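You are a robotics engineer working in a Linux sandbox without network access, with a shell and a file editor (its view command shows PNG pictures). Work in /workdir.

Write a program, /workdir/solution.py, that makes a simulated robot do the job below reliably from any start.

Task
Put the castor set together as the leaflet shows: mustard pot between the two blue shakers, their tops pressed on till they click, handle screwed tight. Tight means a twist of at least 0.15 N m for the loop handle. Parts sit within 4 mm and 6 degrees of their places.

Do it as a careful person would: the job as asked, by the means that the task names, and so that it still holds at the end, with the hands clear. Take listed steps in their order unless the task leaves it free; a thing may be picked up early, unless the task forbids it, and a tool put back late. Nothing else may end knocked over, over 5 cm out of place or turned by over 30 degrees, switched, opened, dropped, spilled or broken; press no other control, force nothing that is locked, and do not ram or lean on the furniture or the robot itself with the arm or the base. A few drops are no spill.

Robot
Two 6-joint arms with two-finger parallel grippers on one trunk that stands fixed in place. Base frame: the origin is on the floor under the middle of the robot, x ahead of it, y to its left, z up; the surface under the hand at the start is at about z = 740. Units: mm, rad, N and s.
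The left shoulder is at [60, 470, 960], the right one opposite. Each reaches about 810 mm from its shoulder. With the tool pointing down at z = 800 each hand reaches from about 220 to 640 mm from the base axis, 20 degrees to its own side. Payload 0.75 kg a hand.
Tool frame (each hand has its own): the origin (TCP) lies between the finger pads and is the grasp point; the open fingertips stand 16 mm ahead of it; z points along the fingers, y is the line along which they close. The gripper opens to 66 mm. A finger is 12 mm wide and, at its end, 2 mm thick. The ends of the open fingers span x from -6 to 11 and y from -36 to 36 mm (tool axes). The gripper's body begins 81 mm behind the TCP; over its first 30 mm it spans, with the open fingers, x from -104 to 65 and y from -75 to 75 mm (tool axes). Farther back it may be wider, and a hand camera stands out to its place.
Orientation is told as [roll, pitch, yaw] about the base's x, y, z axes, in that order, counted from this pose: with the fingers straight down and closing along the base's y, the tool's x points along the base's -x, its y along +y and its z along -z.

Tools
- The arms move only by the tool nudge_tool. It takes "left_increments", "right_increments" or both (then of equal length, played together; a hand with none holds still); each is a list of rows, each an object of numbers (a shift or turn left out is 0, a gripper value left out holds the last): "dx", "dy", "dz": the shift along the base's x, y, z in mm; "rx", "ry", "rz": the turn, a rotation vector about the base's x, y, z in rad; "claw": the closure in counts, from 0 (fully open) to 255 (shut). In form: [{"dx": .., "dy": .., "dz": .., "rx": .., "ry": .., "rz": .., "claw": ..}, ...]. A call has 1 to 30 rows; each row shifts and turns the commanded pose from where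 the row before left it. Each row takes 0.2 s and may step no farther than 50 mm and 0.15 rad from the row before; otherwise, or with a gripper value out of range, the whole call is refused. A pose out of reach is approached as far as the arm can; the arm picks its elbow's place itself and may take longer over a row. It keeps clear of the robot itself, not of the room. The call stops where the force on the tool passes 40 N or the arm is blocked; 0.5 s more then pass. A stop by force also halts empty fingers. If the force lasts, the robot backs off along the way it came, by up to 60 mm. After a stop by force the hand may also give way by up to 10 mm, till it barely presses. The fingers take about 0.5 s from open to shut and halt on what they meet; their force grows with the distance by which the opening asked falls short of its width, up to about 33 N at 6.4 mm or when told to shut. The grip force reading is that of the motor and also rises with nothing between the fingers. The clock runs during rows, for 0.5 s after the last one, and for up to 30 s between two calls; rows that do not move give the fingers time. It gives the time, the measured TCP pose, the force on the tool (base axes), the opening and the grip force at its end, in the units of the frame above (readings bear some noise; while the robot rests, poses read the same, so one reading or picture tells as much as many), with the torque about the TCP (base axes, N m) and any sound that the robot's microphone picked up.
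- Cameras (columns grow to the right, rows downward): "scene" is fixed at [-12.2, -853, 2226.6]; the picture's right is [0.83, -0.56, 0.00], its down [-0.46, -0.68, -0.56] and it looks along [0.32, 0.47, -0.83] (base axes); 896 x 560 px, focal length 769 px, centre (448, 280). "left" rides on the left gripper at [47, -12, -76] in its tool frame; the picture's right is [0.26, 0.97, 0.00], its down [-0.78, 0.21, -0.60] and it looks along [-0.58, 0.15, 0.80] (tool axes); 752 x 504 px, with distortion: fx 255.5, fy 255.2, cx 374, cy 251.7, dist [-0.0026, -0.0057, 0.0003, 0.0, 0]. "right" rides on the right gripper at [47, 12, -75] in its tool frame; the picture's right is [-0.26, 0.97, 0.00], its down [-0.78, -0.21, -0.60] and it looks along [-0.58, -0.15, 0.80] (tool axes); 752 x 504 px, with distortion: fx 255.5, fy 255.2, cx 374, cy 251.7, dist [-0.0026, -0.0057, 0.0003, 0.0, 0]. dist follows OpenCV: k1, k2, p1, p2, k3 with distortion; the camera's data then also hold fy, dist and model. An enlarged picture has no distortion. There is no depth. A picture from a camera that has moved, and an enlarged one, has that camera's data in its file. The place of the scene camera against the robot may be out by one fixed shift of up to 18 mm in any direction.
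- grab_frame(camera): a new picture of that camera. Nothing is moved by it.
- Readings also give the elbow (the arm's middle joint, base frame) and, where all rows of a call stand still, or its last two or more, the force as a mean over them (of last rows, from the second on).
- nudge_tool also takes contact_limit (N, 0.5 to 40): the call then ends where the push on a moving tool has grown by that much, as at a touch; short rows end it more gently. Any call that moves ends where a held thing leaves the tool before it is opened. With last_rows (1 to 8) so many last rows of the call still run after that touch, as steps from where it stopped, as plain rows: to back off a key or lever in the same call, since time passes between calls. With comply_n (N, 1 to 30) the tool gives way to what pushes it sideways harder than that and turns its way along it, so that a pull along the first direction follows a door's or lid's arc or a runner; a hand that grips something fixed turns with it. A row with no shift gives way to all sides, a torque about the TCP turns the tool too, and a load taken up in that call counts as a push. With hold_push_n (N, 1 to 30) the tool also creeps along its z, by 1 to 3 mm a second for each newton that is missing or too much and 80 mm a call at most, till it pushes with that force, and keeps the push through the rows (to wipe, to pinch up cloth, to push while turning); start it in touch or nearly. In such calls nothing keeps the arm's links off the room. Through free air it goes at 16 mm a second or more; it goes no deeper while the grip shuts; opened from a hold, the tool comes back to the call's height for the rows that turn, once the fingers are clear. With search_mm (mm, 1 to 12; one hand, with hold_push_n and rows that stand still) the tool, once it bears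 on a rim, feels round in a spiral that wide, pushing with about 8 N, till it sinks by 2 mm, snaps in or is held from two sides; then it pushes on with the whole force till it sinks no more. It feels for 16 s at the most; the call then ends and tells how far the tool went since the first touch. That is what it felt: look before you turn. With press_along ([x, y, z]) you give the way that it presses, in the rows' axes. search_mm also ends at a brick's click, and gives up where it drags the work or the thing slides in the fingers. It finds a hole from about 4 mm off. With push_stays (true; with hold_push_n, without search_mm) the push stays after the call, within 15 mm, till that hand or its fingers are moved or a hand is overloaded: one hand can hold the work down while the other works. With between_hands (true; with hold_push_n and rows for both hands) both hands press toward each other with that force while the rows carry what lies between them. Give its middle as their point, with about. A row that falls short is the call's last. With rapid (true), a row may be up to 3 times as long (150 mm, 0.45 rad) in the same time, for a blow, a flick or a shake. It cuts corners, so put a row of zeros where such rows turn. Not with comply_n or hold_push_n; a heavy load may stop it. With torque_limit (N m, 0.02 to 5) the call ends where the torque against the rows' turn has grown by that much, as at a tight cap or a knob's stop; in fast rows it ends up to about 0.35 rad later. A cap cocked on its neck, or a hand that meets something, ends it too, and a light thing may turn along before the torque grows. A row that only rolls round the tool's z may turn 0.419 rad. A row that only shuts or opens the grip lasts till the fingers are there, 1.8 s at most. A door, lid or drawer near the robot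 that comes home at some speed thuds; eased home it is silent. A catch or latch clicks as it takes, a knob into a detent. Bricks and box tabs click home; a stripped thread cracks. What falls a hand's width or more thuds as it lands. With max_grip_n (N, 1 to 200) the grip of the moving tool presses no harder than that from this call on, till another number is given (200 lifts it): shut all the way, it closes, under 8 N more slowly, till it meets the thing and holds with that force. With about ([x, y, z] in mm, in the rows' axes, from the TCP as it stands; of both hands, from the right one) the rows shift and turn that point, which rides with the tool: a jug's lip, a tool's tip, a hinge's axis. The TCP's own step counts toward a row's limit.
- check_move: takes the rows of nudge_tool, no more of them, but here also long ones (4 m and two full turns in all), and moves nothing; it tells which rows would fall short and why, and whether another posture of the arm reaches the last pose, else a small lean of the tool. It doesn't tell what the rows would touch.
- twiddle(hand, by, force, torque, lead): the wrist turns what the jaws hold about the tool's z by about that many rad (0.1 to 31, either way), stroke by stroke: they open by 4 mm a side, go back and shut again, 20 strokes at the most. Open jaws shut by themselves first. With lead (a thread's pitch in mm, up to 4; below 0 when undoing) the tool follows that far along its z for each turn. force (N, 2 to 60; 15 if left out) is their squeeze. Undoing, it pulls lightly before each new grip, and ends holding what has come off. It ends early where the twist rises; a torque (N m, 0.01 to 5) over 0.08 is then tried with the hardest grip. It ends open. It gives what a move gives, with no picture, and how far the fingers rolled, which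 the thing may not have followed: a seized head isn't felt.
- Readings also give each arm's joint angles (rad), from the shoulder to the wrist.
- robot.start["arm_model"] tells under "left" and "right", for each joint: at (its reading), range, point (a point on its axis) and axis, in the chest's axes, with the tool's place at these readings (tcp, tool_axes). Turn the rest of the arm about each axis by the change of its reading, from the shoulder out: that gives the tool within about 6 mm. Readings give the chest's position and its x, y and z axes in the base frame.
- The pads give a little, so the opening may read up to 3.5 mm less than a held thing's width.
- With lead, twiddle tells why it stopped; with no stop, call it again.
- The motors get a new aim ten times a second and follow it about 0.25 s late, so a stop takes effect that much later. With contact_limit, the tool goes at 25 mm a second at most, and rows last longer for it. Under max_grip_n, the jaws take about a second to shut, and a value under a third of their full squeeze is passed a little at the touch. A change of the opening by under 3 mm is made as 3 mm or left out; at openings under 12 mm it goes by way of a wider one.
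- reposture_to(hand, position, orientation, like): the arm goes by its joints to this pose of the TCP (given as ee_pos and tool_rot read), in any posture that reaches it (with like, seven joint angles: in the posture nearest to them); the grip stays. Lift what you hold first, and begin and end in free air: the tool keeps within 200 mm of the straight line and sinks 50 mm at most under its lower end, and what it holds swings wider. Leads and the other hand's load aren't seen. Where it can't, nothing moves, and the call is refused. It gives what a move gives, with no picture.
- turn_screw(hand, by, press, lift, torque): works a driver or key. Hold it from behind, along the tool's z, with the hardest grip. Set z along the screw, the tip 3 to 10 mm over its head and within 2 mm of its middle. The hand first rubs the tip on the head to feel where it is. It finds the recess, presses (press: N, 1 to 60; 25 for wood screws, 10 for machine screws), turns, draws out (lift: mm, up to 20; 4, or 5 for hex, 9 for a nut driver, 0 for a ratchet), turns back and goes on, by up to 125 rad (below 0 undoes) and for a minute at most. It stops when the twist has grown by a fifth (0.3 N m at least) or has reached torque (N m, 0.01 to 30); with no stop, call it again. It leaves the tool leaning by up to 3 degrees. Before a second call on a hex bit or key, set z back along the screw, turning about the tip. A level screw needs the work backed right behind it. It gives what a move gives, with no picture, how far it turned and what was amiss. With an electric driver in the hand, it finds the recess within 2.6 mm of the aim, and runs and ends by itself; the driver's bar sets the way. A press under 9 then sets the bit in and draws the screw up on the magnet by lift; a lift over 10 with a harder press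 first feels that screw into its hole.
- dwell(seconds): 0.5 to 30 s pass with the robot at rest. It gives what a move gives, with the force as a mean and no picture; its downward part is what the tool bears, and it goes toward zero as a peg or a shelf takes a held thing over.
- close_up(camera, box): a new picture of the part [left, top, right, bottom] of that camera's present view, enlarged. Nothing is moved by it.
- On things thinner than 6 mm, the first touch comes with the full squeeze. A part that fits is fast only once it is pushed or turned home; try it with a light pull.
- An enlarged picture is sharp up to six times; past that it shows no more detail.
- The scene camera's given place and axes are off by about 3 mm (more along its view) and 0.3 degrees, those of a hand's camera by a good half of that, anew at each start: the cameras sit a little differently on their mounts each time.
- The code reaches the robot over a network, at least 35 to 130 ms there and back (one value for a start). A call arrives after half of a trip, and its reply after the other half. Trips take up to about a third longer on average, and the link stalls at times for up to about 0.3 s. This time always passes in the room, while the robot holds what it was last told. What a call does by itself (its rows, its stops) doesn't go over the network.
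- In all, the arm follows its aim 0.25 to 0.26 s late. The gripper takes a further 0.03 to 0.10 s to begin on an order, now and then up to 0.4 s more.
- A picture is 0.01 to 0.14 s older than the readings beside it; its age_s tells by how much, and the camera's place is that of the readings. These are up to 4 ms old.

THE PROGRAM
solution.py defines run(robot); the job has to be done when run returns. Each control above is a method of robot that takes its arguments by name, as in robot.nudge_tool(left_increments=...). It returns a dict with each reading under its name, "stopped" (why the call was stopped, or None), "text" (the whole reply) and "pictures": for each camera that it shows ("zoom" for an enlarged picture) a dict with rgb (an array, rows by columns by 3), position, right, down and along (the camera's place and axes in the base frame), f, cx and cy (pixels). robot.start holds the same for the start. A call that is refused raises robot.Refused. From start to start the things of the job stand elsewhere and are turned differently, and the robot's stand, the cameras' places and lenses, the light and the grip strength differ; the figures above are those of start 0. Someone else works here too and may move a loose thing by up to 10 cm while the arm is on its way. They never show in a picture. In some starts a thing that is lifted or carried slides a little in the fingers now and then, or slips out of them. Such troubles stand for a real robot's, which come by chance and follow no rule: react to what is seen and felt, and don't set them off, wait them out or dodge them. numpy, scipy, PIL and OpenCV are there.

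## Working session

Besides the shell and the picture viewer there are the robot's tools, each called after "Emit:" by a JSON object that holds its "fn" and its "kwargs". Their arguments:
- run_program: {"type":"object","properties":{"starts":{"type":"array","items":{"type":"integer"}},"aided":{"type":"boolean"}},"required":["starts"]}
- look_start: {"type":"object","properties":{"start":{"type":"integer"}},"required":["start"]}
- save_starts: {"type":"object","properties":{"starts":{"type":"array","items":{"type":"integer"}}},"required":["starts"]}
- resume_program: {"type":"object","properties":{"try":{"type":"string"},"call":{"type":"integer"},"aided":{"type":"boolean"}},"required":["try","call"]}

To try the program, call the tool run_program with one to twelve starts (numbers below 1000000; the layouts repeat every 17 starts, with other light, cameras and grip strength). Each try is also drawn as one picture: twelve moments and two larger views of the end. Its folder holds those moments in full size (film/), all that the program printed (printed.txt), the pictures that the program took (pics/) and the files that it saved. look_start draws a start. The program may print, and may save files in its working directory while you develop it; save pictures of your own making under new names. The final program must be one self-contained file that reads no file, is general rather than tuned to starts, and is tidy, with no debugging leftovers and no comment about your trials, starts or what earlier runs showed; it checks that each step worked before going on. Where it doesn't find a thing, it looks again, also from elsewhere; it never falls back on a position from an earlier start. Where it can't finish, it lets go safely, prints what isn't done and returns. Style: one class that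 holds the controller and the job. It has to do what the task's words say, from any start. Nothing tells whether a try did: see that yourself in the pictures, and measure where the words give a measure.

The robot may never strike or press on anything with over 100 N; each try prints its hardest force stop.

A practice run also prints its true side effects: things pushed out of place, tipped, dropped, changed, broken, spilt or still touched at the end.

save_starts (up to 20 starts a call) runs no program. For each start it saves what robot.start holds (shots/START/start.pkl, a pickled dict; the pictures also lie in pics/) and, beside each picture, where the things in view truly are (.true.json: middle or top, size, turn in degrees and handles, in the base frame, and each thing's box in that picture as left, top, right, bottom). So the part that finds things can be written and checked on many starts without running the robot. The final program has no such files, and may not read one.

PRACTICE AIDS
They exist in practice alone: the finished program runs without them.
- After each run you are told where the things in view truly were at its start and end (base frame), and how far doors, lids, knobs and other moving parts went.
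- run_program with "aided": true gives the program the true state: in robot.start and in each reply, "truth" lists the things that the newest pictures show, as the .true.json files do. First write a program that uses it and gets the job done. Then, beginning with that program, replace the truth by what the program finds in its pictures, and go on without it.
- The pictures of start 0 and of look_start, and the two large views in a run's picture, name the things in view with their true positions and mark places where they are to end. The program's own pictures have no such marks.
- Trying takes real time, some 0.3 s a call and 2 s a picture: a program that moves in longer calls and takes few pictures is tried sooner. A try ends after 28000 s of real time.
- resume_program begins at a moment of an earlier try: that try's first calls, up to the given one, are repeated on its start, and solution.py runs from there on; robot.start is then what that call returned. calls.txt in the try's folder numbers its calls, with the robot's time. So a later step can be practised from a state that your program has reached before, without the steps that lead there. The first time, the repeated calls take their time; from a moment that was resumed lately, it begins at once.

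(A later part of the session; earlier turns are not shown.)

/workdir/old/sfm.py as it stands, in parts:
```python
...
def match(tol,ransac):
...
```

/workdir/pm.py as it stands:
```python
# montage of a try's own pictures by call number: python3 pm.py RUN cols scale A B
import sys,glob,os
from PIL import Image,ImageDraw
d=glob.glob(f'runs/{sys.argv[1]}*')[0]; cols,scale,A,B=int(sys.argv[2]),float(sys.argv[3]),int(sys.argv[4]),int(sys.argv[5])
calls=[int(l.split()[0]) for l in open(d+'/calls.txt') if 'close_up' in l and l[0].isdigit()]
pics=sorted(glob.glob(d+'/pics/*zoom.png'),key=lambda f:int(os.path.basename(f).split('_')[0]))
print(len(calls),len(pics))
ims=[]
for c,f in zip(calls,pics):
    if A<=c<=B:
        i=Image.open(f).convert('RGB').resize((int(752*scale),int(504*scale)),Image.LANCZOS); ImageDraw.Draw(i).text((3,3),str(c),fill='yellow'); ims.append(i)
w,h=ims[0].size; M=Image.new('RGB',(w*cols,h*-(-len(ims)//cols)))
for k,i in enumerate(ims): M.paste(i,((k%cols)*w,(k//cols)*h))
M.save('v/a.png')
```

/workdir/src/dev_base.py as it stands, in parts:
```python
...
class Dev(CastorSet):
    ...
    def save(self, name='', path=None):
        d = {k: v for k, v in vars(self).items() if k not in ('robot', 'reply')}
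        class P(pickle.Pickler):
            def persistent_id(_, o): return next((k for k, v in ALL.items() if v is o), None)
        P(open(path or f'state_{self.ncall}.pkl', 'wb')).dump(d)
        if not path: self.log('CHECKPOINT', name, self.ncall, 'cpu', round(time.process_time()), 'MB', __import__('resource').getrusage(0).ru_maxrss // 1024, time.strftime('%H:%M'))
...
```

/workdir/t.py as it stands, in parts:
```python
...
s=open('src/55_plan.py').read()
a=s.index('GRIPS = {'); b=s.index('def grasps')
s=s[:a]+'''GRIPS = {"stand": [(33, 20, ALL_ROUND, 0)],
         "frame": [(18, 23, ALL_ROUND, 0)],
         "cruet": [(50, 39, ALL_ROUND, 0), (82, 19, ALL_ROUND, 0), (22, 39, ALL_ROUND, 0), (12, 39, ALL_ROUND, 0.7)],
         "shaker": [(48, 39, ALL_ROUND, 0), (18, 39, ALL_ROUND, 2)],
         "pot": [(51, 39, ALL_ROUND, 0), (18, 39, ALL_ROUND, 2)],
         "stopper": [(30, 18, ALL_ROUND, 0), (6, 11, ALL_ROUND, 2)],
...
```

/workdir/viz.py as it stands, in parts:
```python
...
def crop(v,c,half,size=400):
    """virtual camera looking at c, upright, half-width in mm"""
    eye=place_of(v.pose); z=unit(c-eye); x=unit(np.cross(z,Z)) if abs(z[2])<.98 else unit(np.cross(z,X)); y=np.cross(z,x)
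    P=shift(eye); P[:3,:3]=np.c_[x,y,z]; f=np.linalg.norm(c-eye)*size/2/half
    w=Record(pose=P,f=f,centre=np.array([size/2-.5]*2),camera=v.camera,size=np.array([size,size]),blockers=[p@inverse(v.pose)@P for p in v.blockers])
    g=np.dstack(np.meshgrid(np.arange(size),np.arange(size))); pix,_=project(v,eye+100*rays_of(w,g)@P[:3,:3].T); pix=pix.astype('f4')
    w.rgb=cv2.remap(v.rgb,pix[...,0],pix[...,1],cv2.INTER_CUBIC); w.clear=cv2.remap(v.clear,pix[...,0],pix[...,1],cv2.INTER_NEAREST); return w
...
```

View /workdir/v/a.png

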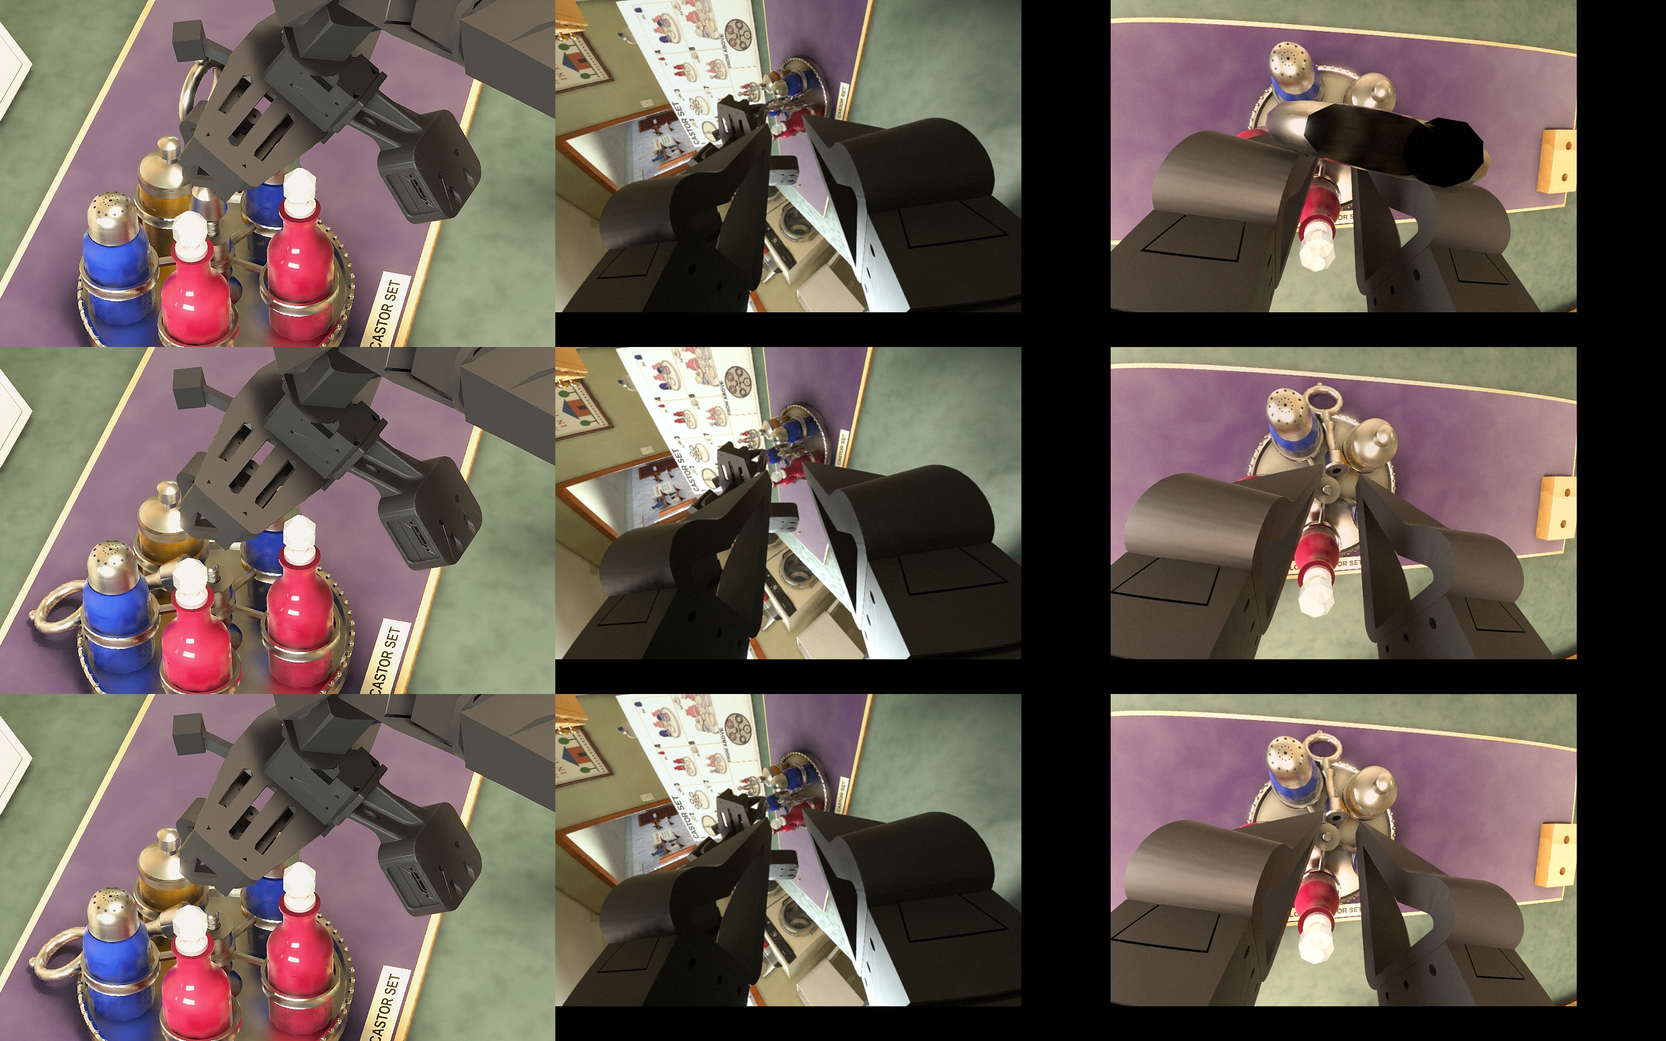

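```bash
cd /workdir && ls runs/038_start63/pics | grep -v png | tr '\n' ' '; grep -n "def true" -A12 src/dev_base.py | cut -c1-250; python3 - <<'EOF'
from PIL import Image
i=Image.open('/workdir/runs/038_start63/pics/823_zoom.png'); print(i.size)
i.crop((230,200,450,440)).resize((880,960),Image.LANCZOS).save('/workdir/v/b.png')
EOF
python3 pm.py 037_start63 2 1.0 752 755; cat > /tmp/h.py <<'EOF'
import glob,re
for d in sorted(glob.glob('runs/03[46]_*')):
    L=open(d+'/calls.log').read().split('\n')
    idx=[i for i,l in enumerate(L) if 'PLAN handle' in l]
    print(d[5:], ' | '.join(L[i][14:75] for i in idx))
EOF
python3 /tmp/h.py
```

```text
823_zoom.json 824_right.json 825_left.json 827_zoom.json 828_right.json 829_left.json 831_zoom.json 832_right.json 833_left.json 43:    def true(self, thing):
44-        T = [t for t in self.truth if SHORT.get(t['name']) == thing.kind]
45-        if not T: return None
46-        t = min(T, key=lambda t: length(t['centre'] - middle_of(thing))); return np.r_[t['centre'], t['tilt']]
47-    def log(self, *a): print('   #', *(round(x, 2) if isinstance(x, float) else x for x in a), file=open('calls.log', 'a'))
48-ALL = dict(SOLIDS, BOARD=BOARD, LEAFLET=LEAFLET, FURNITURE=FURNITURE)
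49-def layout(): return int(os.getcwd().split('start')[-1].split('_')[0]) % 17
50-def resumed(robot):
51-    """the state named in /workdir/resume.txt: lines 'layout run call'"""
52-    for line in open('/workdir/resume.txt'):
53-        s, run, call = line.split()
54-        if int(s) == layout(): found = run, call
55-    return Dev.load(robot, f'/workdir/runs/{found[0]}/state_{found[1]}.pkl')
(896, 560)
449 449
034_start17 le left 1 0.91 pitch 50 33 [462.8   8.2 816.6] 0
034_start18 le left 1 1.83 pitch -60 33 [485.6  50.1 817.9] 0 | le left 2 4.89 pitch 90 33 [504.1 464.7 760.1] 94 | le left 1 0.44 pitch 50 33 [485.6  50.7 817.8] 0
034_start19 le left 1 0.18 pitch -30 33 [465.1 -30.8 817.2] 0 | le right 1 0.09 pitch -20 33 [465.2 -30.6 816.5] 0
034_start21 le left 2 4.61 pitch -70 33 [490. 365. 749.] 0 | le left 1 0.17 pitch -30 33 [473.3 -19.8 817.1] 0
034_start22 le left 1 1.05 pitch 50 33 [497.4  16.1 816.7] 0
034_start24 le left 1 1.02 pitch -60 33 [466.   93.6 817. ] 0 | le left 1 0.02 pitch -10 33 [465.4  93.4 817.5] 0
034_start26 le left 1 0.07 pitch 20 33 [532.2 142.9 816.7] 0
034_start27 le left 1 1.53 pitch 50 33 [510.3  28.8 816.8] 0
034_start28 le left 2 4.7 pitch -90 33 [416.  464.7 759.1] 94 | le left 1 0.44 pitch -60 33 [460.   46.7 817.6] 0 | le left 1 0.44 pitch 60 33 [460.   46.7 817.6] 0
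034_start29 le left 2 3.4 pitch 50 33 [295.   5. 740.] 0 | le left 1 0.16 pitch -30 33 [529.9  50.1 817.2] 0
034_start30 le left 1 2.64 pitch -90 90.5 [504.9 -20.2 816.9] 0 | le left 1 1.58 pitch -70 90.5 [504.9 -20.4 817.2] 0 | le right 1 0.28 pitch 40 33 [504.7 -20.1 816.7] 0
034_start37 le left 1 0.61 pitch -50 90.5 [484.5 -56.7 817.1] 0
036_start23 le left 1 1.1 pitch -50 33 [437.1 142.1 817.1] 0
036_start25 le left 1 1.8 pitch -60 33 [446.3 -19.3 816.7] 0
036_start31 
036_start32 le left 2 2.88 pitch -50 33 [295.   5. 740.] 0 | le left 2 4.5 pitch -70 33 [475.   5. 749.] 0 | le right 1 0.16 pitch -30 33 [ 518.8 -174.7  817.6] 0 | le right 1 0.16 pitch 30 33 [ 518.8 -174.7  817.7] 0
036_start33 le left 1 2.2 pitch 60 33 [550.3 -63.  817.4] 0
036_start34 le left 1 1.11 pitch 50 33 [462.7  10.  816.9] 0
036_start38 le left 2 4.05 pitch -70 33 [445. 245. 749.] 0 | le left 2 4.94 pitch -90 33 [519.  490.3 759.7] 94 | le left 1 0.37 pitch 50 33 [478.4 -29.2 817. ] 0
036_start41 le left 1 0.97 pitch -60 33 [465.4  93.  817.1] 0
036_start43 le left 1 0.07 pitch -20 33 [530.7 142.3 817.4] 0
036_start45 le left 1 4.52 pitch -70 33 [462.9  43.6 816.7] 0
036_start46 le left 1 1.78 pitch 50 33 [532.7  47.4 816.6] 0
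036_start54 le left 1 0.3 pitch -40 33 [484.9 -53.3 816.7] 0
```

View /workdir/v/b.png

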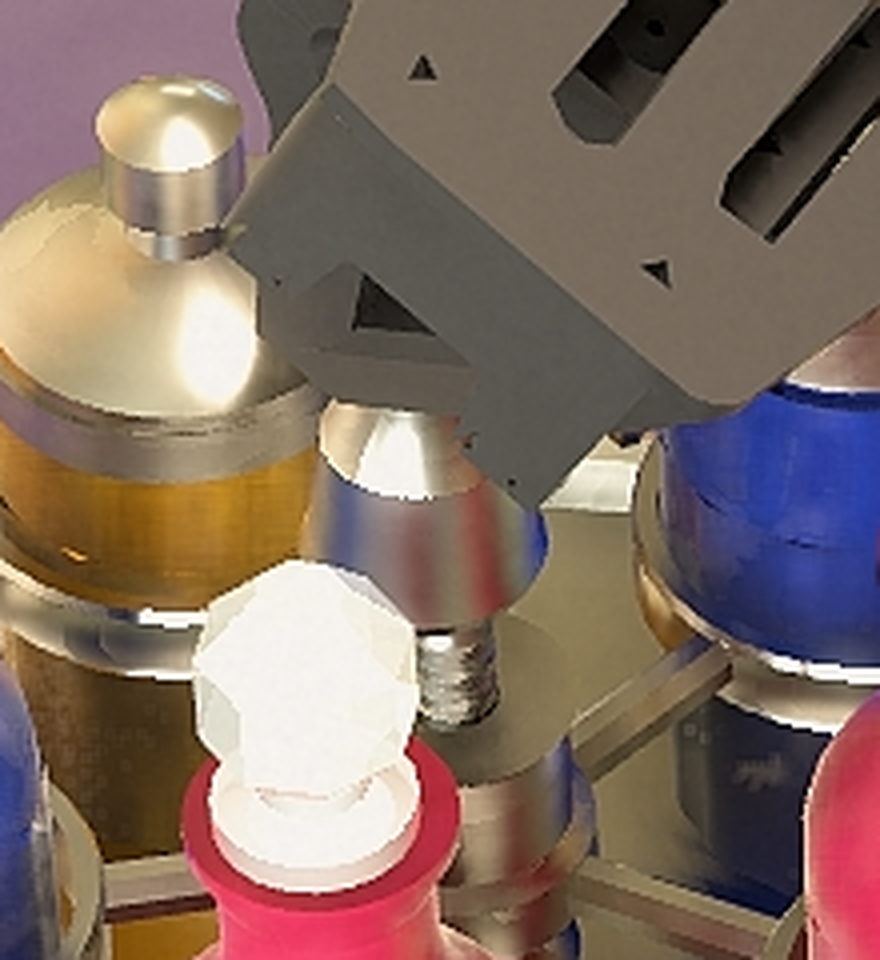

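View /workdir/v/a.png

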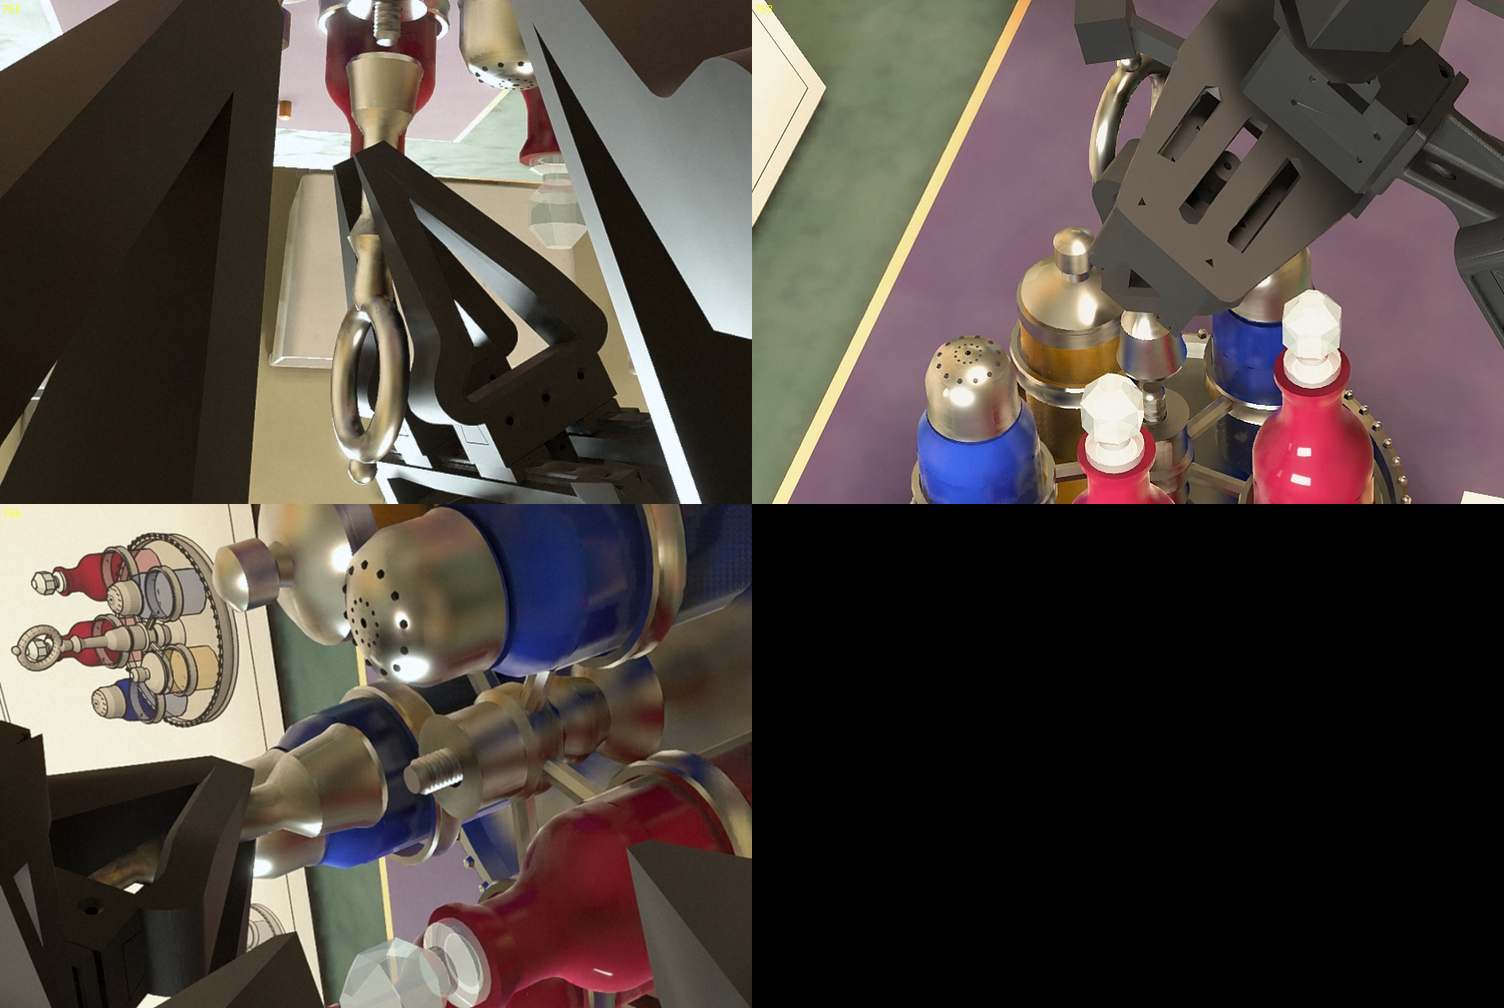

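```bash
cd /workdir && grep -n "self.log\|self.save" src/70_handle.py src/80_job.py | cut -c1-200; cat stats.py | cut -c1-200; grep -h "#" runs/036_start46/calls.log | tail -60 | cut -c1-170
```

```text
src/70_handle.py:14:        self.log("before grasp", part.kind, seen.score, int(seen.evidence), step_between(part.pose, seen.pose)[:3], np.degrees(step_between(part.pose, seen.pose)[3:]), [view.n for 
src/70_handle.py:41:        self.log("host", host.kind, seen.score, int(seen.evidence), step_between(host.pose, seen.pose)[:3])
src/70_handle.py:51:            self.log("  view", view.camera, view.n, seen.score, int(seen.evidence), step_between(host.pose, seen.pose)[:3])
src/70_handle.py:59:        self.log("held", part.kind, part.score, int(part.evidence), step_between(arm.grip, inverse(tool) @ part.pose)[:3],
src/70_handle.py:85:        self.log("lowered", height, step_between(place, arm.held.pose)[:3])
src/70_handle.py:114:        self.log("set down", part.score, middle_of(part), np.degrees(tilt_of(part.pose)), self.true(part))
src/70_handle.py:137:            self.log("RIM", part.kind)
src/70_handle.py:156:            self.log("press", force, place_of(tool_pose(arm), tip) - place_of(pose, tip), self.reply[arm.hand + "_contact_force"], top.clicked)
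src/70_handle.py:169:            self.log("check", part.kind, seen.score, step_between(part.pose, seen.pose)[:3], np.degrees(tilt_of(seen.pose)), [view.n for view in views])
src/70_handle.py:189:        self.log("twist", self.turned, *[f"{t:.2f}/{w}" for t, w in zip(torques, openings)])
src/80_job.py:26:            self.log("  seat", offset, np.degrees(length(lean))) if length(offset) < 20 else None
src/80_job.py:117:        self.log("PLAN stand", step, plan.arm.hand, plan.cost, np.degrees(plan.pitch))
src/80_job.py:149:        self.log("PLAN", plan.part.kind, plan.arm.hand, plan.moves, plan.cost, "pitch", round(np.degrees(plan.pitch)), plan.height, place_of(plan.place.pose), round(np.degrees(tilt_o
src/80_job.py:171:            self.log("PLAN stroke", plan.arm.hand, plan.cost, np.degrees(tilt_of(plan.grasp @ TOOL_DOWN)), plan.sweep)
src/80_job.py:227:                self.save()
src/80_job.py:234:                self.log("TROUBLE", trouble, self.trace(trouble))
import glob,re,sys,collections
S=collections.defaultdict(list)
for f in [f for r in sys.argv[1:] for f in glob.glob(f'runs/{r}_*/calls.log')]:
    for l in open(f):
        m=re.match(r'\s+# (before grasp|held|host|check|found) (\w+) ([\d.]+)( \d+)?',l)
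        if m: S[m[1],m[2]].append((float(m[3]),f.split('start')[1].split('/')[0]))
for k in sorted(S):
    v=sorted(S[k]); print(*k,len(v),'med %.2f'%v[len(v)//2][0],' '.join('%.2f(%s)'%x for x in v[:5]))
   # lowered -2 [-0.2 -0.   3.5]
   # host stand 0.56 500 [-0.5  0.4  0. ]
   #   view left 745 0.55 198 [ 0.2 -0.   0. ]
   #   view right 746 0.0 0 [0. 0. 0.]
   #   view scene 747 0.57 353 [-0.  -0.2  0.1]
   # check handle 0.46 [-0.2  0.5 -1.1] 0.08 [745, 746, 747]
   #   seat [-0.1 -0.1  2.3] 0.08
   # unchecked frame cruet shaker
   # CHECKPOINT  750 cpu 98 MB 345 15:32
   # PLAN stroke left 1.73 28.65 3.14
   # before grasp handle 0.47 776 [ 0.2 -0.2  1.5] [0.  0.  0.6] [755, 756, 757]
   # settled 2 1.95 [-1.3  0.3 -4.1]
   # settled 3 0.4 [-0.2 -0.  -0.8]
   # twist 3.14 0.00/6.8 0.09/6.5 0.17/6.5 0.20/6.2 0.21/6.2 0.18/5.9 0.11/5.6 0.04/5.6 0.13/5.0 0.10/4.7 -0.01/4.3 0.10/4.3 0.13/4.0 0.20/4.3 0.12/4.3 0.15/4.7 0.18/4.7
   # PLAN stroke left 1.74 28.65 3.14
   # before grasp handle 0.5 766 [-0.2  0.1  0. ] [ 0.   0.  -4.2] [788, 789, 790]
   # settled 2 0.43 [ 0.1  0.  -0.4]
   # settled 3 0.48 [-0.3 -0.1 -1. ]
   # twist 6.28 0.00/6.5 0.11/6.2 0.18/6.2 0.18/6.2 0.14/5.9 0.07/5.9 0.07/5.6 0.16/5.3 0.13/5.0 0.11/4.7 0.08/4.3 0.05/4.0 0.21/4.0 0.12/4.0 0.07/4.3 0.29/4.3 0.14/4.7
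   # PLAN stroke left 1.74 28.65 3.14
   # before grasp handle 0.48 837 [-1.1  0.7 -0.5] [ 0.   0.  -5.8] [820, 821, 822]
   # settled 1 0.97 [-0.4  0.3  1.7]
   # settled 6 0.25 [-0.1 -0.1  0.2]
   # twist 9.42 0.00/7.1 0.21/7.1 0.22/7.1 0.16/6.8 0.14/6.5 0.16/6.2 0.11/5.9 0.16/5.6 0.10/5.0 0.06/4.7 0.15/4.7 0.07/4.3 0.03/4.3 0.21/4.3 0.12/4.7 0.14/4.7 0.14/5.0
   # PLAN stroke left 1.71 28.65 3.14
   # before grasp handle 0.5 875 [-0.  -0.3 -0.9] [ 0.   0.  -7.9] [854, 855, 856]
   # settled 2 0.51 [ 0.2  0.3 -0.6]
   # settled 1 0.59 [-0.2  0.5  0.4]
   # twist 12.57 0.00/6.5 0.22/6.5 0.17/6.5 0.16/6.2 0.17/5.9 0.15/5.6 -0.01/5.3 0.13/5.0 0.09/4.7 0.04/4.3 -0.02/4.0 0.12/4.0 0.16/4.0 0.07/4.3 0.19/4.7 0.21/4.7 0.23/4.
   # PLAN stroke left 1.7 28.65 3.14
   # before grasp handle 0.47 911 [ 0.2 -0.  -0.6] [ 0.  0. -8.] [885, 886, 887]
   # settled 1 0.94 [ 0.3 -0.3  1.6]
   # settled 6 0.36 [-0.1 -0.   0.7]
   # twist 15.71 0.00/6.8 0.12/6.8 0.17/6.5 0.06/6.2 0.18/5.9 0.11/5.6 0.18/5.3 0.02/4.7 0.02/4.7 0.03/4.3 0.07/4.0 0.18/4.0 0.24/4.3 0.14/4.7 0.14/4.7 0.26/5.0 0.20/5.0
   # PLAN stroke left 1.7 28.65 3.14
   # before grasp handle 0.48 933 [-0.6  0.7 -0.7] [ 0.   0.  -7.9] [919, 920, 921]
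   # settled 1 1.05 [-0.  -0.6  2.3]
   # settled 6 0.4 [-0.1  0.3 -0.1]
   # twist 18.81 0.00/6.5 0.19/6.2 0.03/5.9 0.18/5.9 0.20/5.6 0.09/5.3 0.10/5.0 -0.05/4.7 0.11/4.3 0.11/4.0 0.19/4.0 0.20/4.0 0.24/4.3 0.26/4.3 0.39/4.7 0.45/4.7 0.47/5.0
   # doubt top scene 0.65 187 [-4.3 -4.3  0.1] [951]
   # doubt top right 0.31 115 [-8.2 -0.3 -0.4] [952]
   # doubt cruet left 0.38 186 [-7.6  1.3 -0.2] [953]
   # doubt shaker left 0.36 227 [-4.4 -3.6 -0.2] [953]
   # doubt stopper left 0.55 173 [-4.4  3.8 -0.8] [953]
   # doubt lid left 0.43 108 [-7.8 -2.6 -0.7] [953]
   # unchecked stand frame pot
   # follow 2 0.77 [-5.9 -0.1  0.3] -3.67 None
   # where it was cruet 0.44
   #   seat [-1.5  2.4 -0.8] 0.33
   # where it was shaker 0.43
   #   seat [-0.   0.2  0.6] 0.13
   # where it was stopper 0.44
   #   seat [-0.   0.1 -0.1] 0.07
   # where it was top 0.57
   #   seat [-0.2  0.1 -0.6] 0.1
   # where it was top 0.58
   #   seat [-0.3  0.1  0.5] 0.49
   # where it was lid 0.4
   #   seat [-1.1  0.2 -1.3] 0.15
   # CHECKPOINT  972 cpu 106 MB 345 15:42
```

```bash
cd /workdir && cat > low.py <<'EOF'
import glob,re,sys,collections,numpy as np
S=collections.defaultdict(list)
for f in [f for r in sys.argv[1:] for f in sorted(glob.glob(f'runs/{r}_*/calls.log'))]:
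    kind=None; seq=[]
    for l in open(f):
        m=re.match(r'\s+# PLAN (\w+)',l)
        if m:
            kind=m[1]; seq=[]; S[kind].append((f.split('start')[1].split('/')[0],seq))
        m=re.match(r'\s+# lowered (\S+) \[(.*)\]',l)
        if m and float(m[1])!=-3: v=[float(x) for x in m[2].split()]; seq.append('%s(%.1f)'%(v[2],np.hypot(*v[:2])))
        if '# RIM' in l: seq.append('RIM')
        m=re.match(r'\s+#   seat \[(.*)\]',l)
        if m and seq and not seq[-1].startswith('='): seq.append('=%s'%m[1].split()[2])
for k in ('handle','lid','top','stopper'):
    print(k, '; '.join(s+': '+' '.join(q) for s,q in S[k] if q))
for k in ('frame','cruet','shaker','pot'):
    print(k, '; '.join(s+': '+' '.join(q) for s,q in S[k] if q and ('RIM' in q or float(q[1].split('(')[0])>2.5)))
EOF
python3 low.py 034 036
```

```text
handle 17: 6.5(0.4) RIM 8.4(3.5) RIM 2.7(2.9) 0.9(0.3) =1.6; 18: 5.7(2.5) 3.7(2.0) =1.8; 19: 4.4(0.5) 2.3(0.3); 19: 2.9(0.2) 1.8(0.2) =2.; 21: 4.1(2.4) 1.9(1.4) =2.2; 22: 1.9(1.3) 1.8(0.9) =1.8; 24: 9.9(3.3) RIM 1.4(0.8) 1.0(0.4); 26: 2.8(1.2) 1.4(0.4) =1.7; 27: 3.3(1.7) 3.1(1.2) =1.9; 28: 3.9(1.6) 1.2(0.5) =1.9; 29: 6.2(1.4) RIM 2.3(2.0) -0.7(1.6) =1.; 30: 2.0(2.8) 1.3(0.8); 30: 4.5(2.7) 2.7(0.9) =1.8; 37: 3.0(0.8) 2.8(1.3) =2.; 23: 11.4(1.1) RIM 10.3(1.4) RIM 8.5(0.7) RIM 2.4(1.1) -1.2(1.2) =1.5; 25: 4.2(1.0) 2.0(0.1) =1.6; 32: 9.1(3.8) RIM 4.3(1.5) 0.8(0.8) =1.6; 33: 11.6(1.7) RIM 9.1(3.1) RIM 0.3(1.2) 0.2(0.4) =1.3; 34: 4.5(2.1) 3.2(0.4) =1.8; 38: 4.1(0.8) 3.1(0.6) =1.4; 41: 2.9(0.2) 1.4(0.2) =1.1; 43: 4.1(0.6) 1.1(0.4) =1.6; 45: 2.4(1.6) 2.1(0.9) =1.5; 46: 4.0(0.8) 3.5(0.2) =2.3; 54: 3.2(3.5) 1.6(0.9) =1.9
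lid 17: 1.4(2.6) -0.1(2.6) =-1.4; 18: -0.5(1.7) -0.6(1.6) =-2.6; 19: -0.2(3.0) -0.7(1.5) =-0.7; 21: 5.9(2.1) RIM 1.0(1.4) -2.3(2.3) =-1.4; 22: -0.4(0.7) -0.3(0.3) =-1.1; 24: 0.8(2.7) -0.3(1.3) =-0.8; 26: -0.3(1.1) -0.5(1.1) =-2.6; 27: 0.1(1.9) -0.1(1.6) =-1.2; 28: -0.4(1.1) -1.0(0.4) =-1.; 29: 1.5(1.3) -0.6(1.1) =-1.4; 30: -0.1(2.2) -1.2(1.3) =-1.5; 37: 1.0(1.9) -0.8(1.7) =-2.2; 23: -0.6(1.1) -0.5(0.6) =-1.2; 25: -0.3(1.9) -0.8(1.0) =-0.9; 32: -0.2(1.3) -0.5(1.1) =-1.5; 33: -0.2(2.1) -0.6(1.4) =-0.9; 34: -0.4(2.2) -0.8(1.3) =-2.; 38: -0.9(1.8) -0.6(1.1) =-0.8; 41: 1.1(1.2) -1.0(1.0) =-1.; 43: -0.0(3.9) -0.8(2.4) =-0.8; 45: 1.7(0.6) 1.4(0.8) =-0.5; 46: -0.8(1.9) -0.9(1.3) =-1.1; 54: 0.1(0.8) -0.7(0.9) =-1.
top 17: 5.3(0.1) 1.2(0.1) =0.; 17: 4.2(0.6) 1.0(1.1) =0.3; 18: 4.5(2.0) 1.7(0.8) =0.7; 18: 1.4(1.4) 1.1(1.6) =-0.1; 19: 2.6(4.3) 1.8(3.0) =1.9; 19: 3.8(1.8) 2.1(0.6) =0.5; 21: 3.8(1.6) 3.3(1.0) =0.7; 21: 9.9(0.7) RIM 3.8(1.5) 1.0(0.7) =-1.1; 22: 3.3(1.0) 2.8(0.6) =-0.3; 22: 2.6(0.8) 2.2(1.5) =0.3; 24: 2.1(3.3) 1.4(0.4) =0.4; 24: 4.1(1.0) 0.9(0.3) =0.3; 26: 4.4(2.2) 0.9(0.8) =0.1; 26: 3.6(2.4) 1.7(1.4) =1.7; 27: 4.0(0.6) 1.2(0.9) =-0.1; 27: 4.0(1.5) 1.6(0.6) =0.7; 28: 2.0(1.6) 1.6(1.0) =-0.1; 28: 2.4(4.0) 1.2(0.4) =1.7; 29: 5.2(0.8) 1.9(2.0) =1.8; 29: 3.0(1.5) 1.9(1.3) =0.1; 30: 3.5(0.6) 1.4(1.4) =-0.1; 30: 2.6(2.6) 1.5(0.9) =0.6; 37: 4.9(2.2) 1.3(0.7) =-0.1; 37: 2.0(1.7) 1.5(1.3) =0.6; 23: 1.7(2.0) 1.1(1.2) =-0.2; 23: 4.6(2.6) 1.4(0.6) =-0.3; 25: 4.8(0.8) 1.2(1.4) =-0.; 25: 2.4(0.2) 2.1(0.5) =0.6; 31: 3.0(2.0) 0.9(0.4) =-0.2; 31: 1.5(2.8) 1.1(0.7) =-0.2; 32: 4.2(0.9) 1.1(1.9) =0.; 32: 5.0(0.3) 1.3(1.2) =1.8; 33: 2.4(2.9) 1.4(0.1) =-0.4; 33: 3.4(1.9) 1.4(1.4) =0.8; 34: 3.9(0.9) 0.9(1.9) =0.3; 34: 1.1(1.3) 0.8(1.0) =0.8; 38: 2.5(3.2) 1.7(1.7) =0.4; 38: 3.3(2.4) 0.5(1.1) =1.1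; 41: 1.5(2.8) 0.4(1.2) =-0.3; 41: 2.9(1.1) 1.3(0.9) =-0.1; 43: 4.8(2.8) 1.3(0.3) =0.6; 43: 5.4(1.4) 0.9(1.6) =0.2; 45: 4.6(1.4) 1.3(2.0) =-0.2; 45: 4.3(3.3) 1.3(1.9) =0.1; 46: 5.2(2.1) 1.0(1.5) =-0.5; 46: 4.1(0.9) 2.2(0.9) =0.9; 54: 3.3(3.0) 0.7(1.6) =-0.3; 54: 3.6(1.6) 1.3(0.9) =0.4
stopper 17: 7.1(1.6) 0.2(0.6) =0.2; 17: 5.7(3.7) 0.1(1.9) =0.2; 18: 6.1(1.1) 0.1(0.5) =0.2; 18: 12.2(1.5) RIM 7.4(1.7) -1.8(1.7) =-0.1; 19: 8.0(2.3) -0.4(1.8) =0.1; 19: 6.3(0.5) -0.2(2.0) =-0.; 21: 6.8(2.9) 0.1(2.1) =0.2; 21: 2.5(3.2) -0.0(1.0) =0.1; 22: 5.1(0.4) 0.4(1.5) =0.1; 22: 5.6(1.1) -0.5(1.1) =0.1; 24: 7.5(0.8) 0.5(2.2) =0.1; 24: 4.3(3.8) 0.3(1.8) =0.1; 26: 7.5(0.8) -0.6(0.8) =0.1; 26: 6.7(0.7) 1.2(1.6) =0.; 27: 8.1(1.3) 0.9(1.1) =0.1; 27: 5.8(3.1) 2.1(2.3) =0.1; 28: 7.6(0.6) -0.3(1.2) =0.1; 28: 8.3(2.6) -0.1(1.3) =0.3; 29: 5.2(2.5) 0.4(0.7) =0.2; 29: 5.9(1.5) -0.2(0.8) =0.1; 30: 8.4(0.8) -0.2(0.6) =0.2; 30: 7.7(2.2) 0.3(1.7) =0.2; 37: 7.3(1.9) -0.6(0.9) =0.1; 37: 7.9(1.3) -0.2(1.4) =0.1; 23: 3.4(2.5) -0.4(1.1) =0.1; 23: 8.2(1.6) -0.0(2.3) =-0.; 25: 4.7(0.9) 0.3(0.5) =0.2; 25: 4.7(4.0) 1.1(0.9) =0.1; 31: 6.7(0.6) 0.1(0.7) =0.2; 31: 8.2(0.8) -0.0(1.2) =0.2; 32: 3.8(5.8) -0.2(1.0) =0.1; 32: 7.4(0.5) -0.3(1.0) =0.1; 33: 6.1(1.4) 0.1(2.3) =-0.; 33: 6.7(1.5) -0.4(2.1) =-0.1; 34: 4.3(0.7) -0.3(0.6) =-0.1; 34: 6.6(0.7) -0.2(0.9) =0.1; 38: 8.3(0.8) 0.1(0.9) =0.4; 38: 8.0(0.9) -0.0(1.1) =0.2; 41: 7.6(1.1) 1.5(0.9) =0.1; 41: 4.6(1.1) -0.3(0.2) =-0.1; 43: 5.4(1.5) -0.3(0.2) =0.1; 43: 4.3(1.6) 1.4(1.4) =-0.; 45: 5.6(2.6) 0.1(1.5) =0.1; 45: 5.7(2.3) -0.4(0.3) =0.1; 46: 6.0(1.6) -0.2(1.0) =0.1; 46: 7.1(0.6) 1.2(0.5) =0.3; 54: 7.8(1.5) -0.3(0.2) =0.2; 54: 6.7(1.9) -0.0(1.0) =0.2
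frame 29: 32.6(0.2) RIM 34.9(2.0) RIM 29.1(2.3) -1.2(0.7) =0.2; 23: 32.4(0.2) RIM 29.3(1.3) -1.2(0.5) =0.; 25: 36.1(4.3) RIM 32.5(1.0) RIM 30.4(1.1) 0.1(0.9) =0.3; 31: 32.2(1.3) RIM 30.1(1.1) 0.6(1.0) =0.2
cruet 
shaker 
pot 
```

```bash
cd /workdir && for r in 034_start19 036_start32 034_start30 036_start23; do echo "== $r"; awk '/PLAN handle/{p=1} /PLAN stroke/{p=0} p' runs/$r/calls.log | grep "#" | grep -v "unchecked\|CHECKPOINT\|settled\|before grasp\|  view" | cut -c5-150 | tail -22; done
```

```text
== 034_start19
 PLAN handle left 1 0.18 pitch -30 33 [465.1 -30.8 817.2] 0
 host stand 0.45 [-0.3  0.1 -0.3]
 held handle 0.52 355 [ 0.7 -0.6 -0.7] [ 0.8 -0.4  0.2] [604]
 host stand 0.4 [ 0.5  0.2 -0.2]
 held handle 0.36 589 [-0.4  0.2  0.1] [ 0.1 -1.1  0.1] [606, 608]
 lowered 3 [-0.5  0.1  4.4]
 lowered -2 [-0.3  0.1  2.3]
 host stand 0.0 [0. 0. 0.]
 TROUBLE the stand is no longer where it was 
 follow 2 0.73 [0. 0. 0.] -0.0 None
 where it was stand 0.43
 PLAN handle right 1 0.09 pitch -20 33 [465.2 -30.6 816.5] 0
 host stand 0.47 [-0.5 -0.3  1. ]
 held handle 0.51 482 [-0.3 -0.2  0.4] [ 0.1 -0.5  0.3] [669, 670, 671]
 host stand 0.51 [-0.1  0.1  0.2]
 held handle 0.51 504 [-0.1  0.1 -0.2] [-0.1  0.   0.1] [673, 674, 675]
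 lowered 3 [-0.  -0.2  2.9]
 lowered -2 [0.2 0.  1.8]
 host stand 0.5 [ 0.1 -0.2 -0. ]
 check handle 0.47 [-0.5 -0.6 -0.1] 0.13 [691, 692, 693]
   seat [-0.3 -0.3  2. ] 0.13
== 036_start32
 lowered -3 [ 0.1 -0.4 -0.2]
 set down 0.52 [476.    4.6 807.3] 0.0 None
 PLAN handle right 1 0.16 pitch -30 33 [ 518.8 -174.7  817.6] 0
 host stand 0.51 733 [ 0.  -0.   0.2]
 held handle 0.19 362 [-1.5  0.1  0.9] [ 2.1 -1.5 -0.7] [631, 632]
 TROUBLE the handle is not in the fingers as it should be 
 where it was handle 0.15 0.12 0.1 0.06 0.09 0.08 0.08 0.09 0.15 0.09 0.06 0.04 0.05 0.05 0.07
 found handle 0.36 [477.1   4.  807.5] 0.0 None
 PLAN handle right 1 0.16 pitch 30 33 [ 518.8 -174.7  817.7] 0
 host stand 0.56 836 [ 0.1  0.2 -0. ]
 held handle 0.47 276 [ 0.5 -0.1  0.4] [ 0.6 -0.3  0.2] [674, 675]
 host stand 0.52 885 [ 0.  -0.1  0. ]
 held handle 0.44 524 [ 0.6  0.1 -0.2] [-0.2  0.6 -0. ] [677, 678, 680]
 lowered 3 [3.1 2.2 9.1]
 RIM handle
 host stand 0.54 922 [-0.1 -0.  -0. ]
 held handle 0.43 847 [-0.1  0.4  0.8] [-0.1  0.1 -0.1] [691, 692, 693, 695]
 lowered 3 [1.4 0.4 4.3]
 lowered -2 [0.7 0.3 0.8]
 host stand 0.53 1223 [ 0.3  0.2 -0.1]
 check handle 0.5 [ 0.1 -0.1  0.7] 0.35 [709, 710, 711]
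   seat [0.5 0.1 1.6] 0.35
== 034_start30
 where it was handle 0.41 0.12 0.11 0.13 0.13 0.13 0.14 0.12 0.41 0.36 0.33 0.32 0.35 0.32 0.37
 PLAN handle left 1 1.58 pitch -70 90.5 [504.9 -20.4 817.2] 0
 host stand 0.52 [1.6 0.3 0.5]
 held handle 0.57 129 [-1.9 -0.3  3. ] [ 0.2 -1.6 -0.2] [677]
 host stand 0.44 [-2.1 -0.9  0.3]
 held handle 0.4 438 [ 0.9 -0.9 -1. ] [ 0.2  1.1 -0.3] [679, 681]
 lowered 3 [-0.3  2.8  2. ]
 lowered -2 [0.5 0.6 1.3]
 host stand 0.0 [0. 0. 0.]
 TROUBLE the stand is no longer where it was 
 follow 2 0.72 [-0.3  0.1  0. ] 0.06 None
 where it was stand 0.53
 PLAN handle right 1 0.28 pitch 40 33 [504.7 -20.1 816.7] 0
 host stand 0.47 [-1.7 -1.6 -0.1]
 held handle 0.42 713 [ 1.9  1.  -0. ] [-0.8  0.8 -0.5] [735, 736, 737]
 host stand 0.42 [0.2 0.1 0.2]
 held handle 0.49 715 [-0.8  0.4  0.9] [ 0.2  0.6 -0.1] [739, 740, 741]
 lowered 3 [-0.5 -2.7  4.5]
 lowered -2 [-0.1 -0.9  2.7]
 host stand 0.5 [-1.  -0.9  0.6]
 check handle 0.43 [-0.4 -0.2 -0.2] 0.12 [757, 758, 759]
   seat [ 0.3 -0.   1.8] 0.12
== 036_start23
 PLAN handle left 1 1.1 pitch -50 33 [437.1 142.1 817.1] 0
 host stand 0.38 234 [ 3.5 -3.1 -2.3]
 held handle 0.5 770 [-1.6 -0.5 -1.6] [0.8 0.  0.9] [839, 840]
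 host stand 0.39 118 [ 0.6 -0.1  0. ]
 held handle 0.48 744 [ 0.3 -0.1 -0.8] [0.4 0.  0.1] [842, 843]
 lowered 3 [ 1.1  0.2 11.4]
 RIM handle
 host stand 0.35 180 [-0.5 -0.1 -0. ]
 held handle 0.45 1003 [0.9 0.5 0.6] [ 0.3  1.2 -0.1] [848, 849, 851]
 lowered 3 [ 1.2  0.7 10.3]
 RIM handle
 host stand 0.23 294 [-2.6  1.6  1.3]
 held handle 0.44 1099 [-0.7 -0.1  1.6] [-0.2 -0.9  0.2] [862, 863, 864, 866]
 lowered 3 [ 0.4 -0.6  8.5]
 RIM handle
 host stand 0.42 688 [-0.2  1.9  1.4]
 held handle 0.37 1443 [4.6 0.4 0.9] [0.8 1.3 0.2] [877, 878, 879, 881, 885, 888]
 lowered 3 [-0.5  1.   2.4]
 lowered -2 [-0.6  1.  -1.2]
 host stand 0.26 87 [-0.  -0.2  0. ]
 check handle 0.48 [ 0.9 -1.1  3.9] 0.17 [901, 902, 903]
   seat [-0.   0.4  1.5] 0.17
```

```bash
cd /workdir && grep -h -B1 "TROUBLE" runs/03[46]_*/calls.log | grep "#" | cut -c5-150 | grep -A1 "before grasp" | head -30; for s in 35 42 48 49 50; do echo == $s; grep -n dwell runs/037_start$s/calls.txt | tr '\n' ' '; tail -1 runs/037_start$s/calls.txt; done
```

```text
 before grasp frame 0.1 3748 [ 5.4 -0.9  3.8] [-1.3  1.  -0.7] [133, 134]
 TROUBLE the frame is no longer where it was 
--
 before grasp frame 0.06 3024 [-1.  -5.3  3.8] [ 2.   0.1 -0.1] [101, 102]
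 TROUBLE the frame is no longer where it was 
--
 before grasp pot 0.04 739 [-0.5 -0.8  0.2] [-0.  0.  0.] [177, 178, 179]
 TROUBLE the pot is no longer where it was 
== 35
2:2 7.0 s dwell 5:5 14.2 s dwell 856:856 1268.7 s dwell 932:932 1385.2 s dwell 934 1392.3 s nudge_tool
== 42
2:2 6.6 s dwell 5:5 13.2 s dwell 699:699 982.3 s dwell 887:887 1283.6 s dwell 892 1302.7 s nudge_tool
== 48
2:2 7.0 s dwell 5:5 13.1 s dwell 665:665 998.4 s dwell 867:867 1333.5 s dwell 974:974 1501.2 s dwell 978 1516.3 s nudge_tool
== 49
2:2 7.3 s dwell 5:5 12.5 s dwell 330:330 452.8 s dwell 597:597 846.5 s dwell 910:910 1320.7 s dwell 915 1338.3 s nudge_tool
== 50
2:2 7.0 s dwell 5:5 13.3 s dwell 207:207 344.0 s dwell 866:866 1330.4 s dwell 870 1343.6 s nudge_tool
```

```bash
cd /workdir && python3 pm.py 037_start35 4 0.45 820 856; cp v/a.png v/b.png; python3 pm.py 037_start42 4 0.45 690 699; cp v/a.png v/c.png;  python3 pm.py 037_start48 4 0.45 860 867; cp v/a.png v/d.png; python3 - <<'EOF'
from PIL import Image
I=[Image.open(f'/workdir/v/{k}.png') for k in 'bcd']
M=Image.new('RGB',(I[0].width,sum(i.height for i in I)));y=0
for i in I: M.paste(i,(0,y)); y+=i.height
M.save('/workdir/v/a.png'); print(M.size)
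EOF
```

```text
269 269
274 274
284 284
(1352, 678)
```

View /workdir/v/a.png

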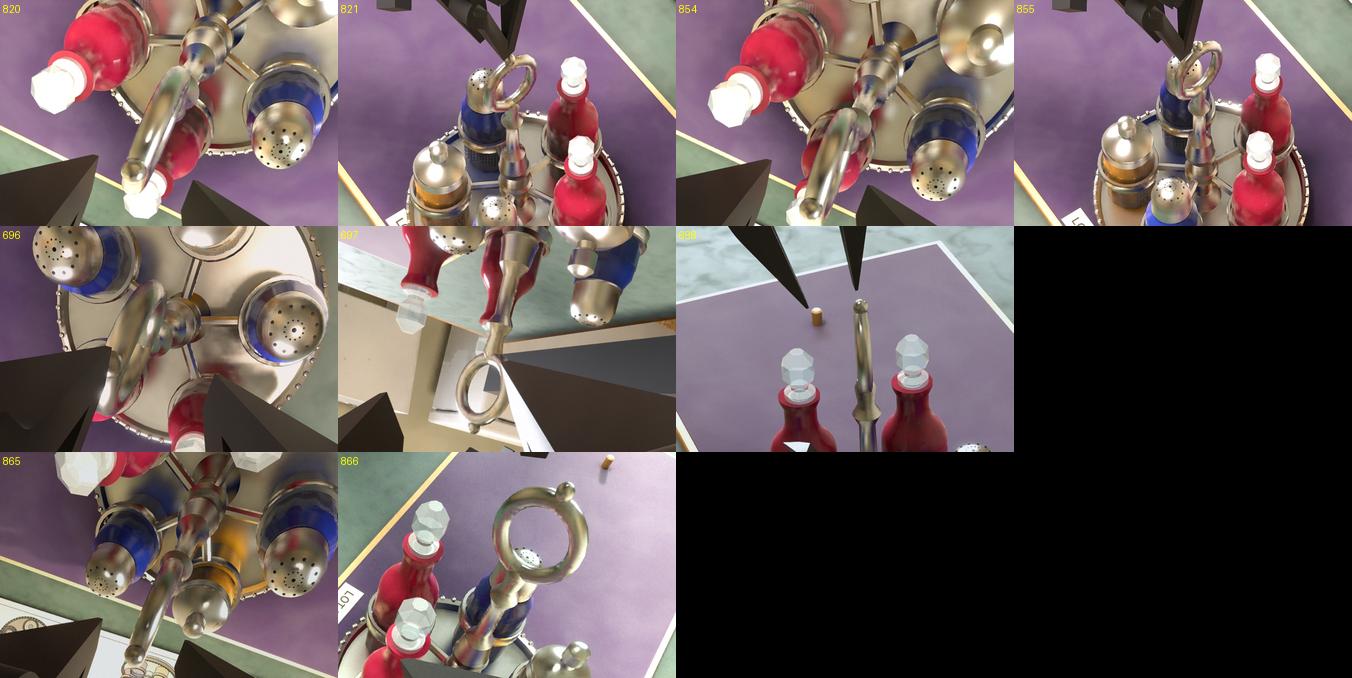

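```bash
cd /workdir && grep -n dwell runs/037_start44/calls.txt | tr '\n' ' '; cat runs/037_start44/printed.txt | cut -c1-100; sed -n '195,210p' runs/037_start50/calls.txt | awk '{printf "%s:%s:%s ", $1,$2,substr($4,1,1)}'
```

```text
2:2 7.1 s dwell 5:5 13.2 s dwell 220:220 368.1 s dwell 346:346 567.9 s dwell 349:349 574.3 s dwell 973:973 1524.4 s dwell Trouble: the left arm was stopped: stopped in row 19 (left hand): the held thing left the tool; the 
Trouble: the right arm was stopped: stopped in row 3 (right hand): the force on the tool passed its 
Trouble: the right arm was stopped: stopped in row 5 (right hand): the held thing left the tool; the
The castor set is put together.
195:321.3:n 196:322.5:n 197:323.7:n 198:324.9:n 199:326.1:n 200:327.2:n 201:329.0:n 202:335.7:n 203:339.3:n 204:339.4:c 205:341.2:n 206:341.3:c 207:344.0:d 208:345.8:n 209:352.6:n 210:356.2:n 
```

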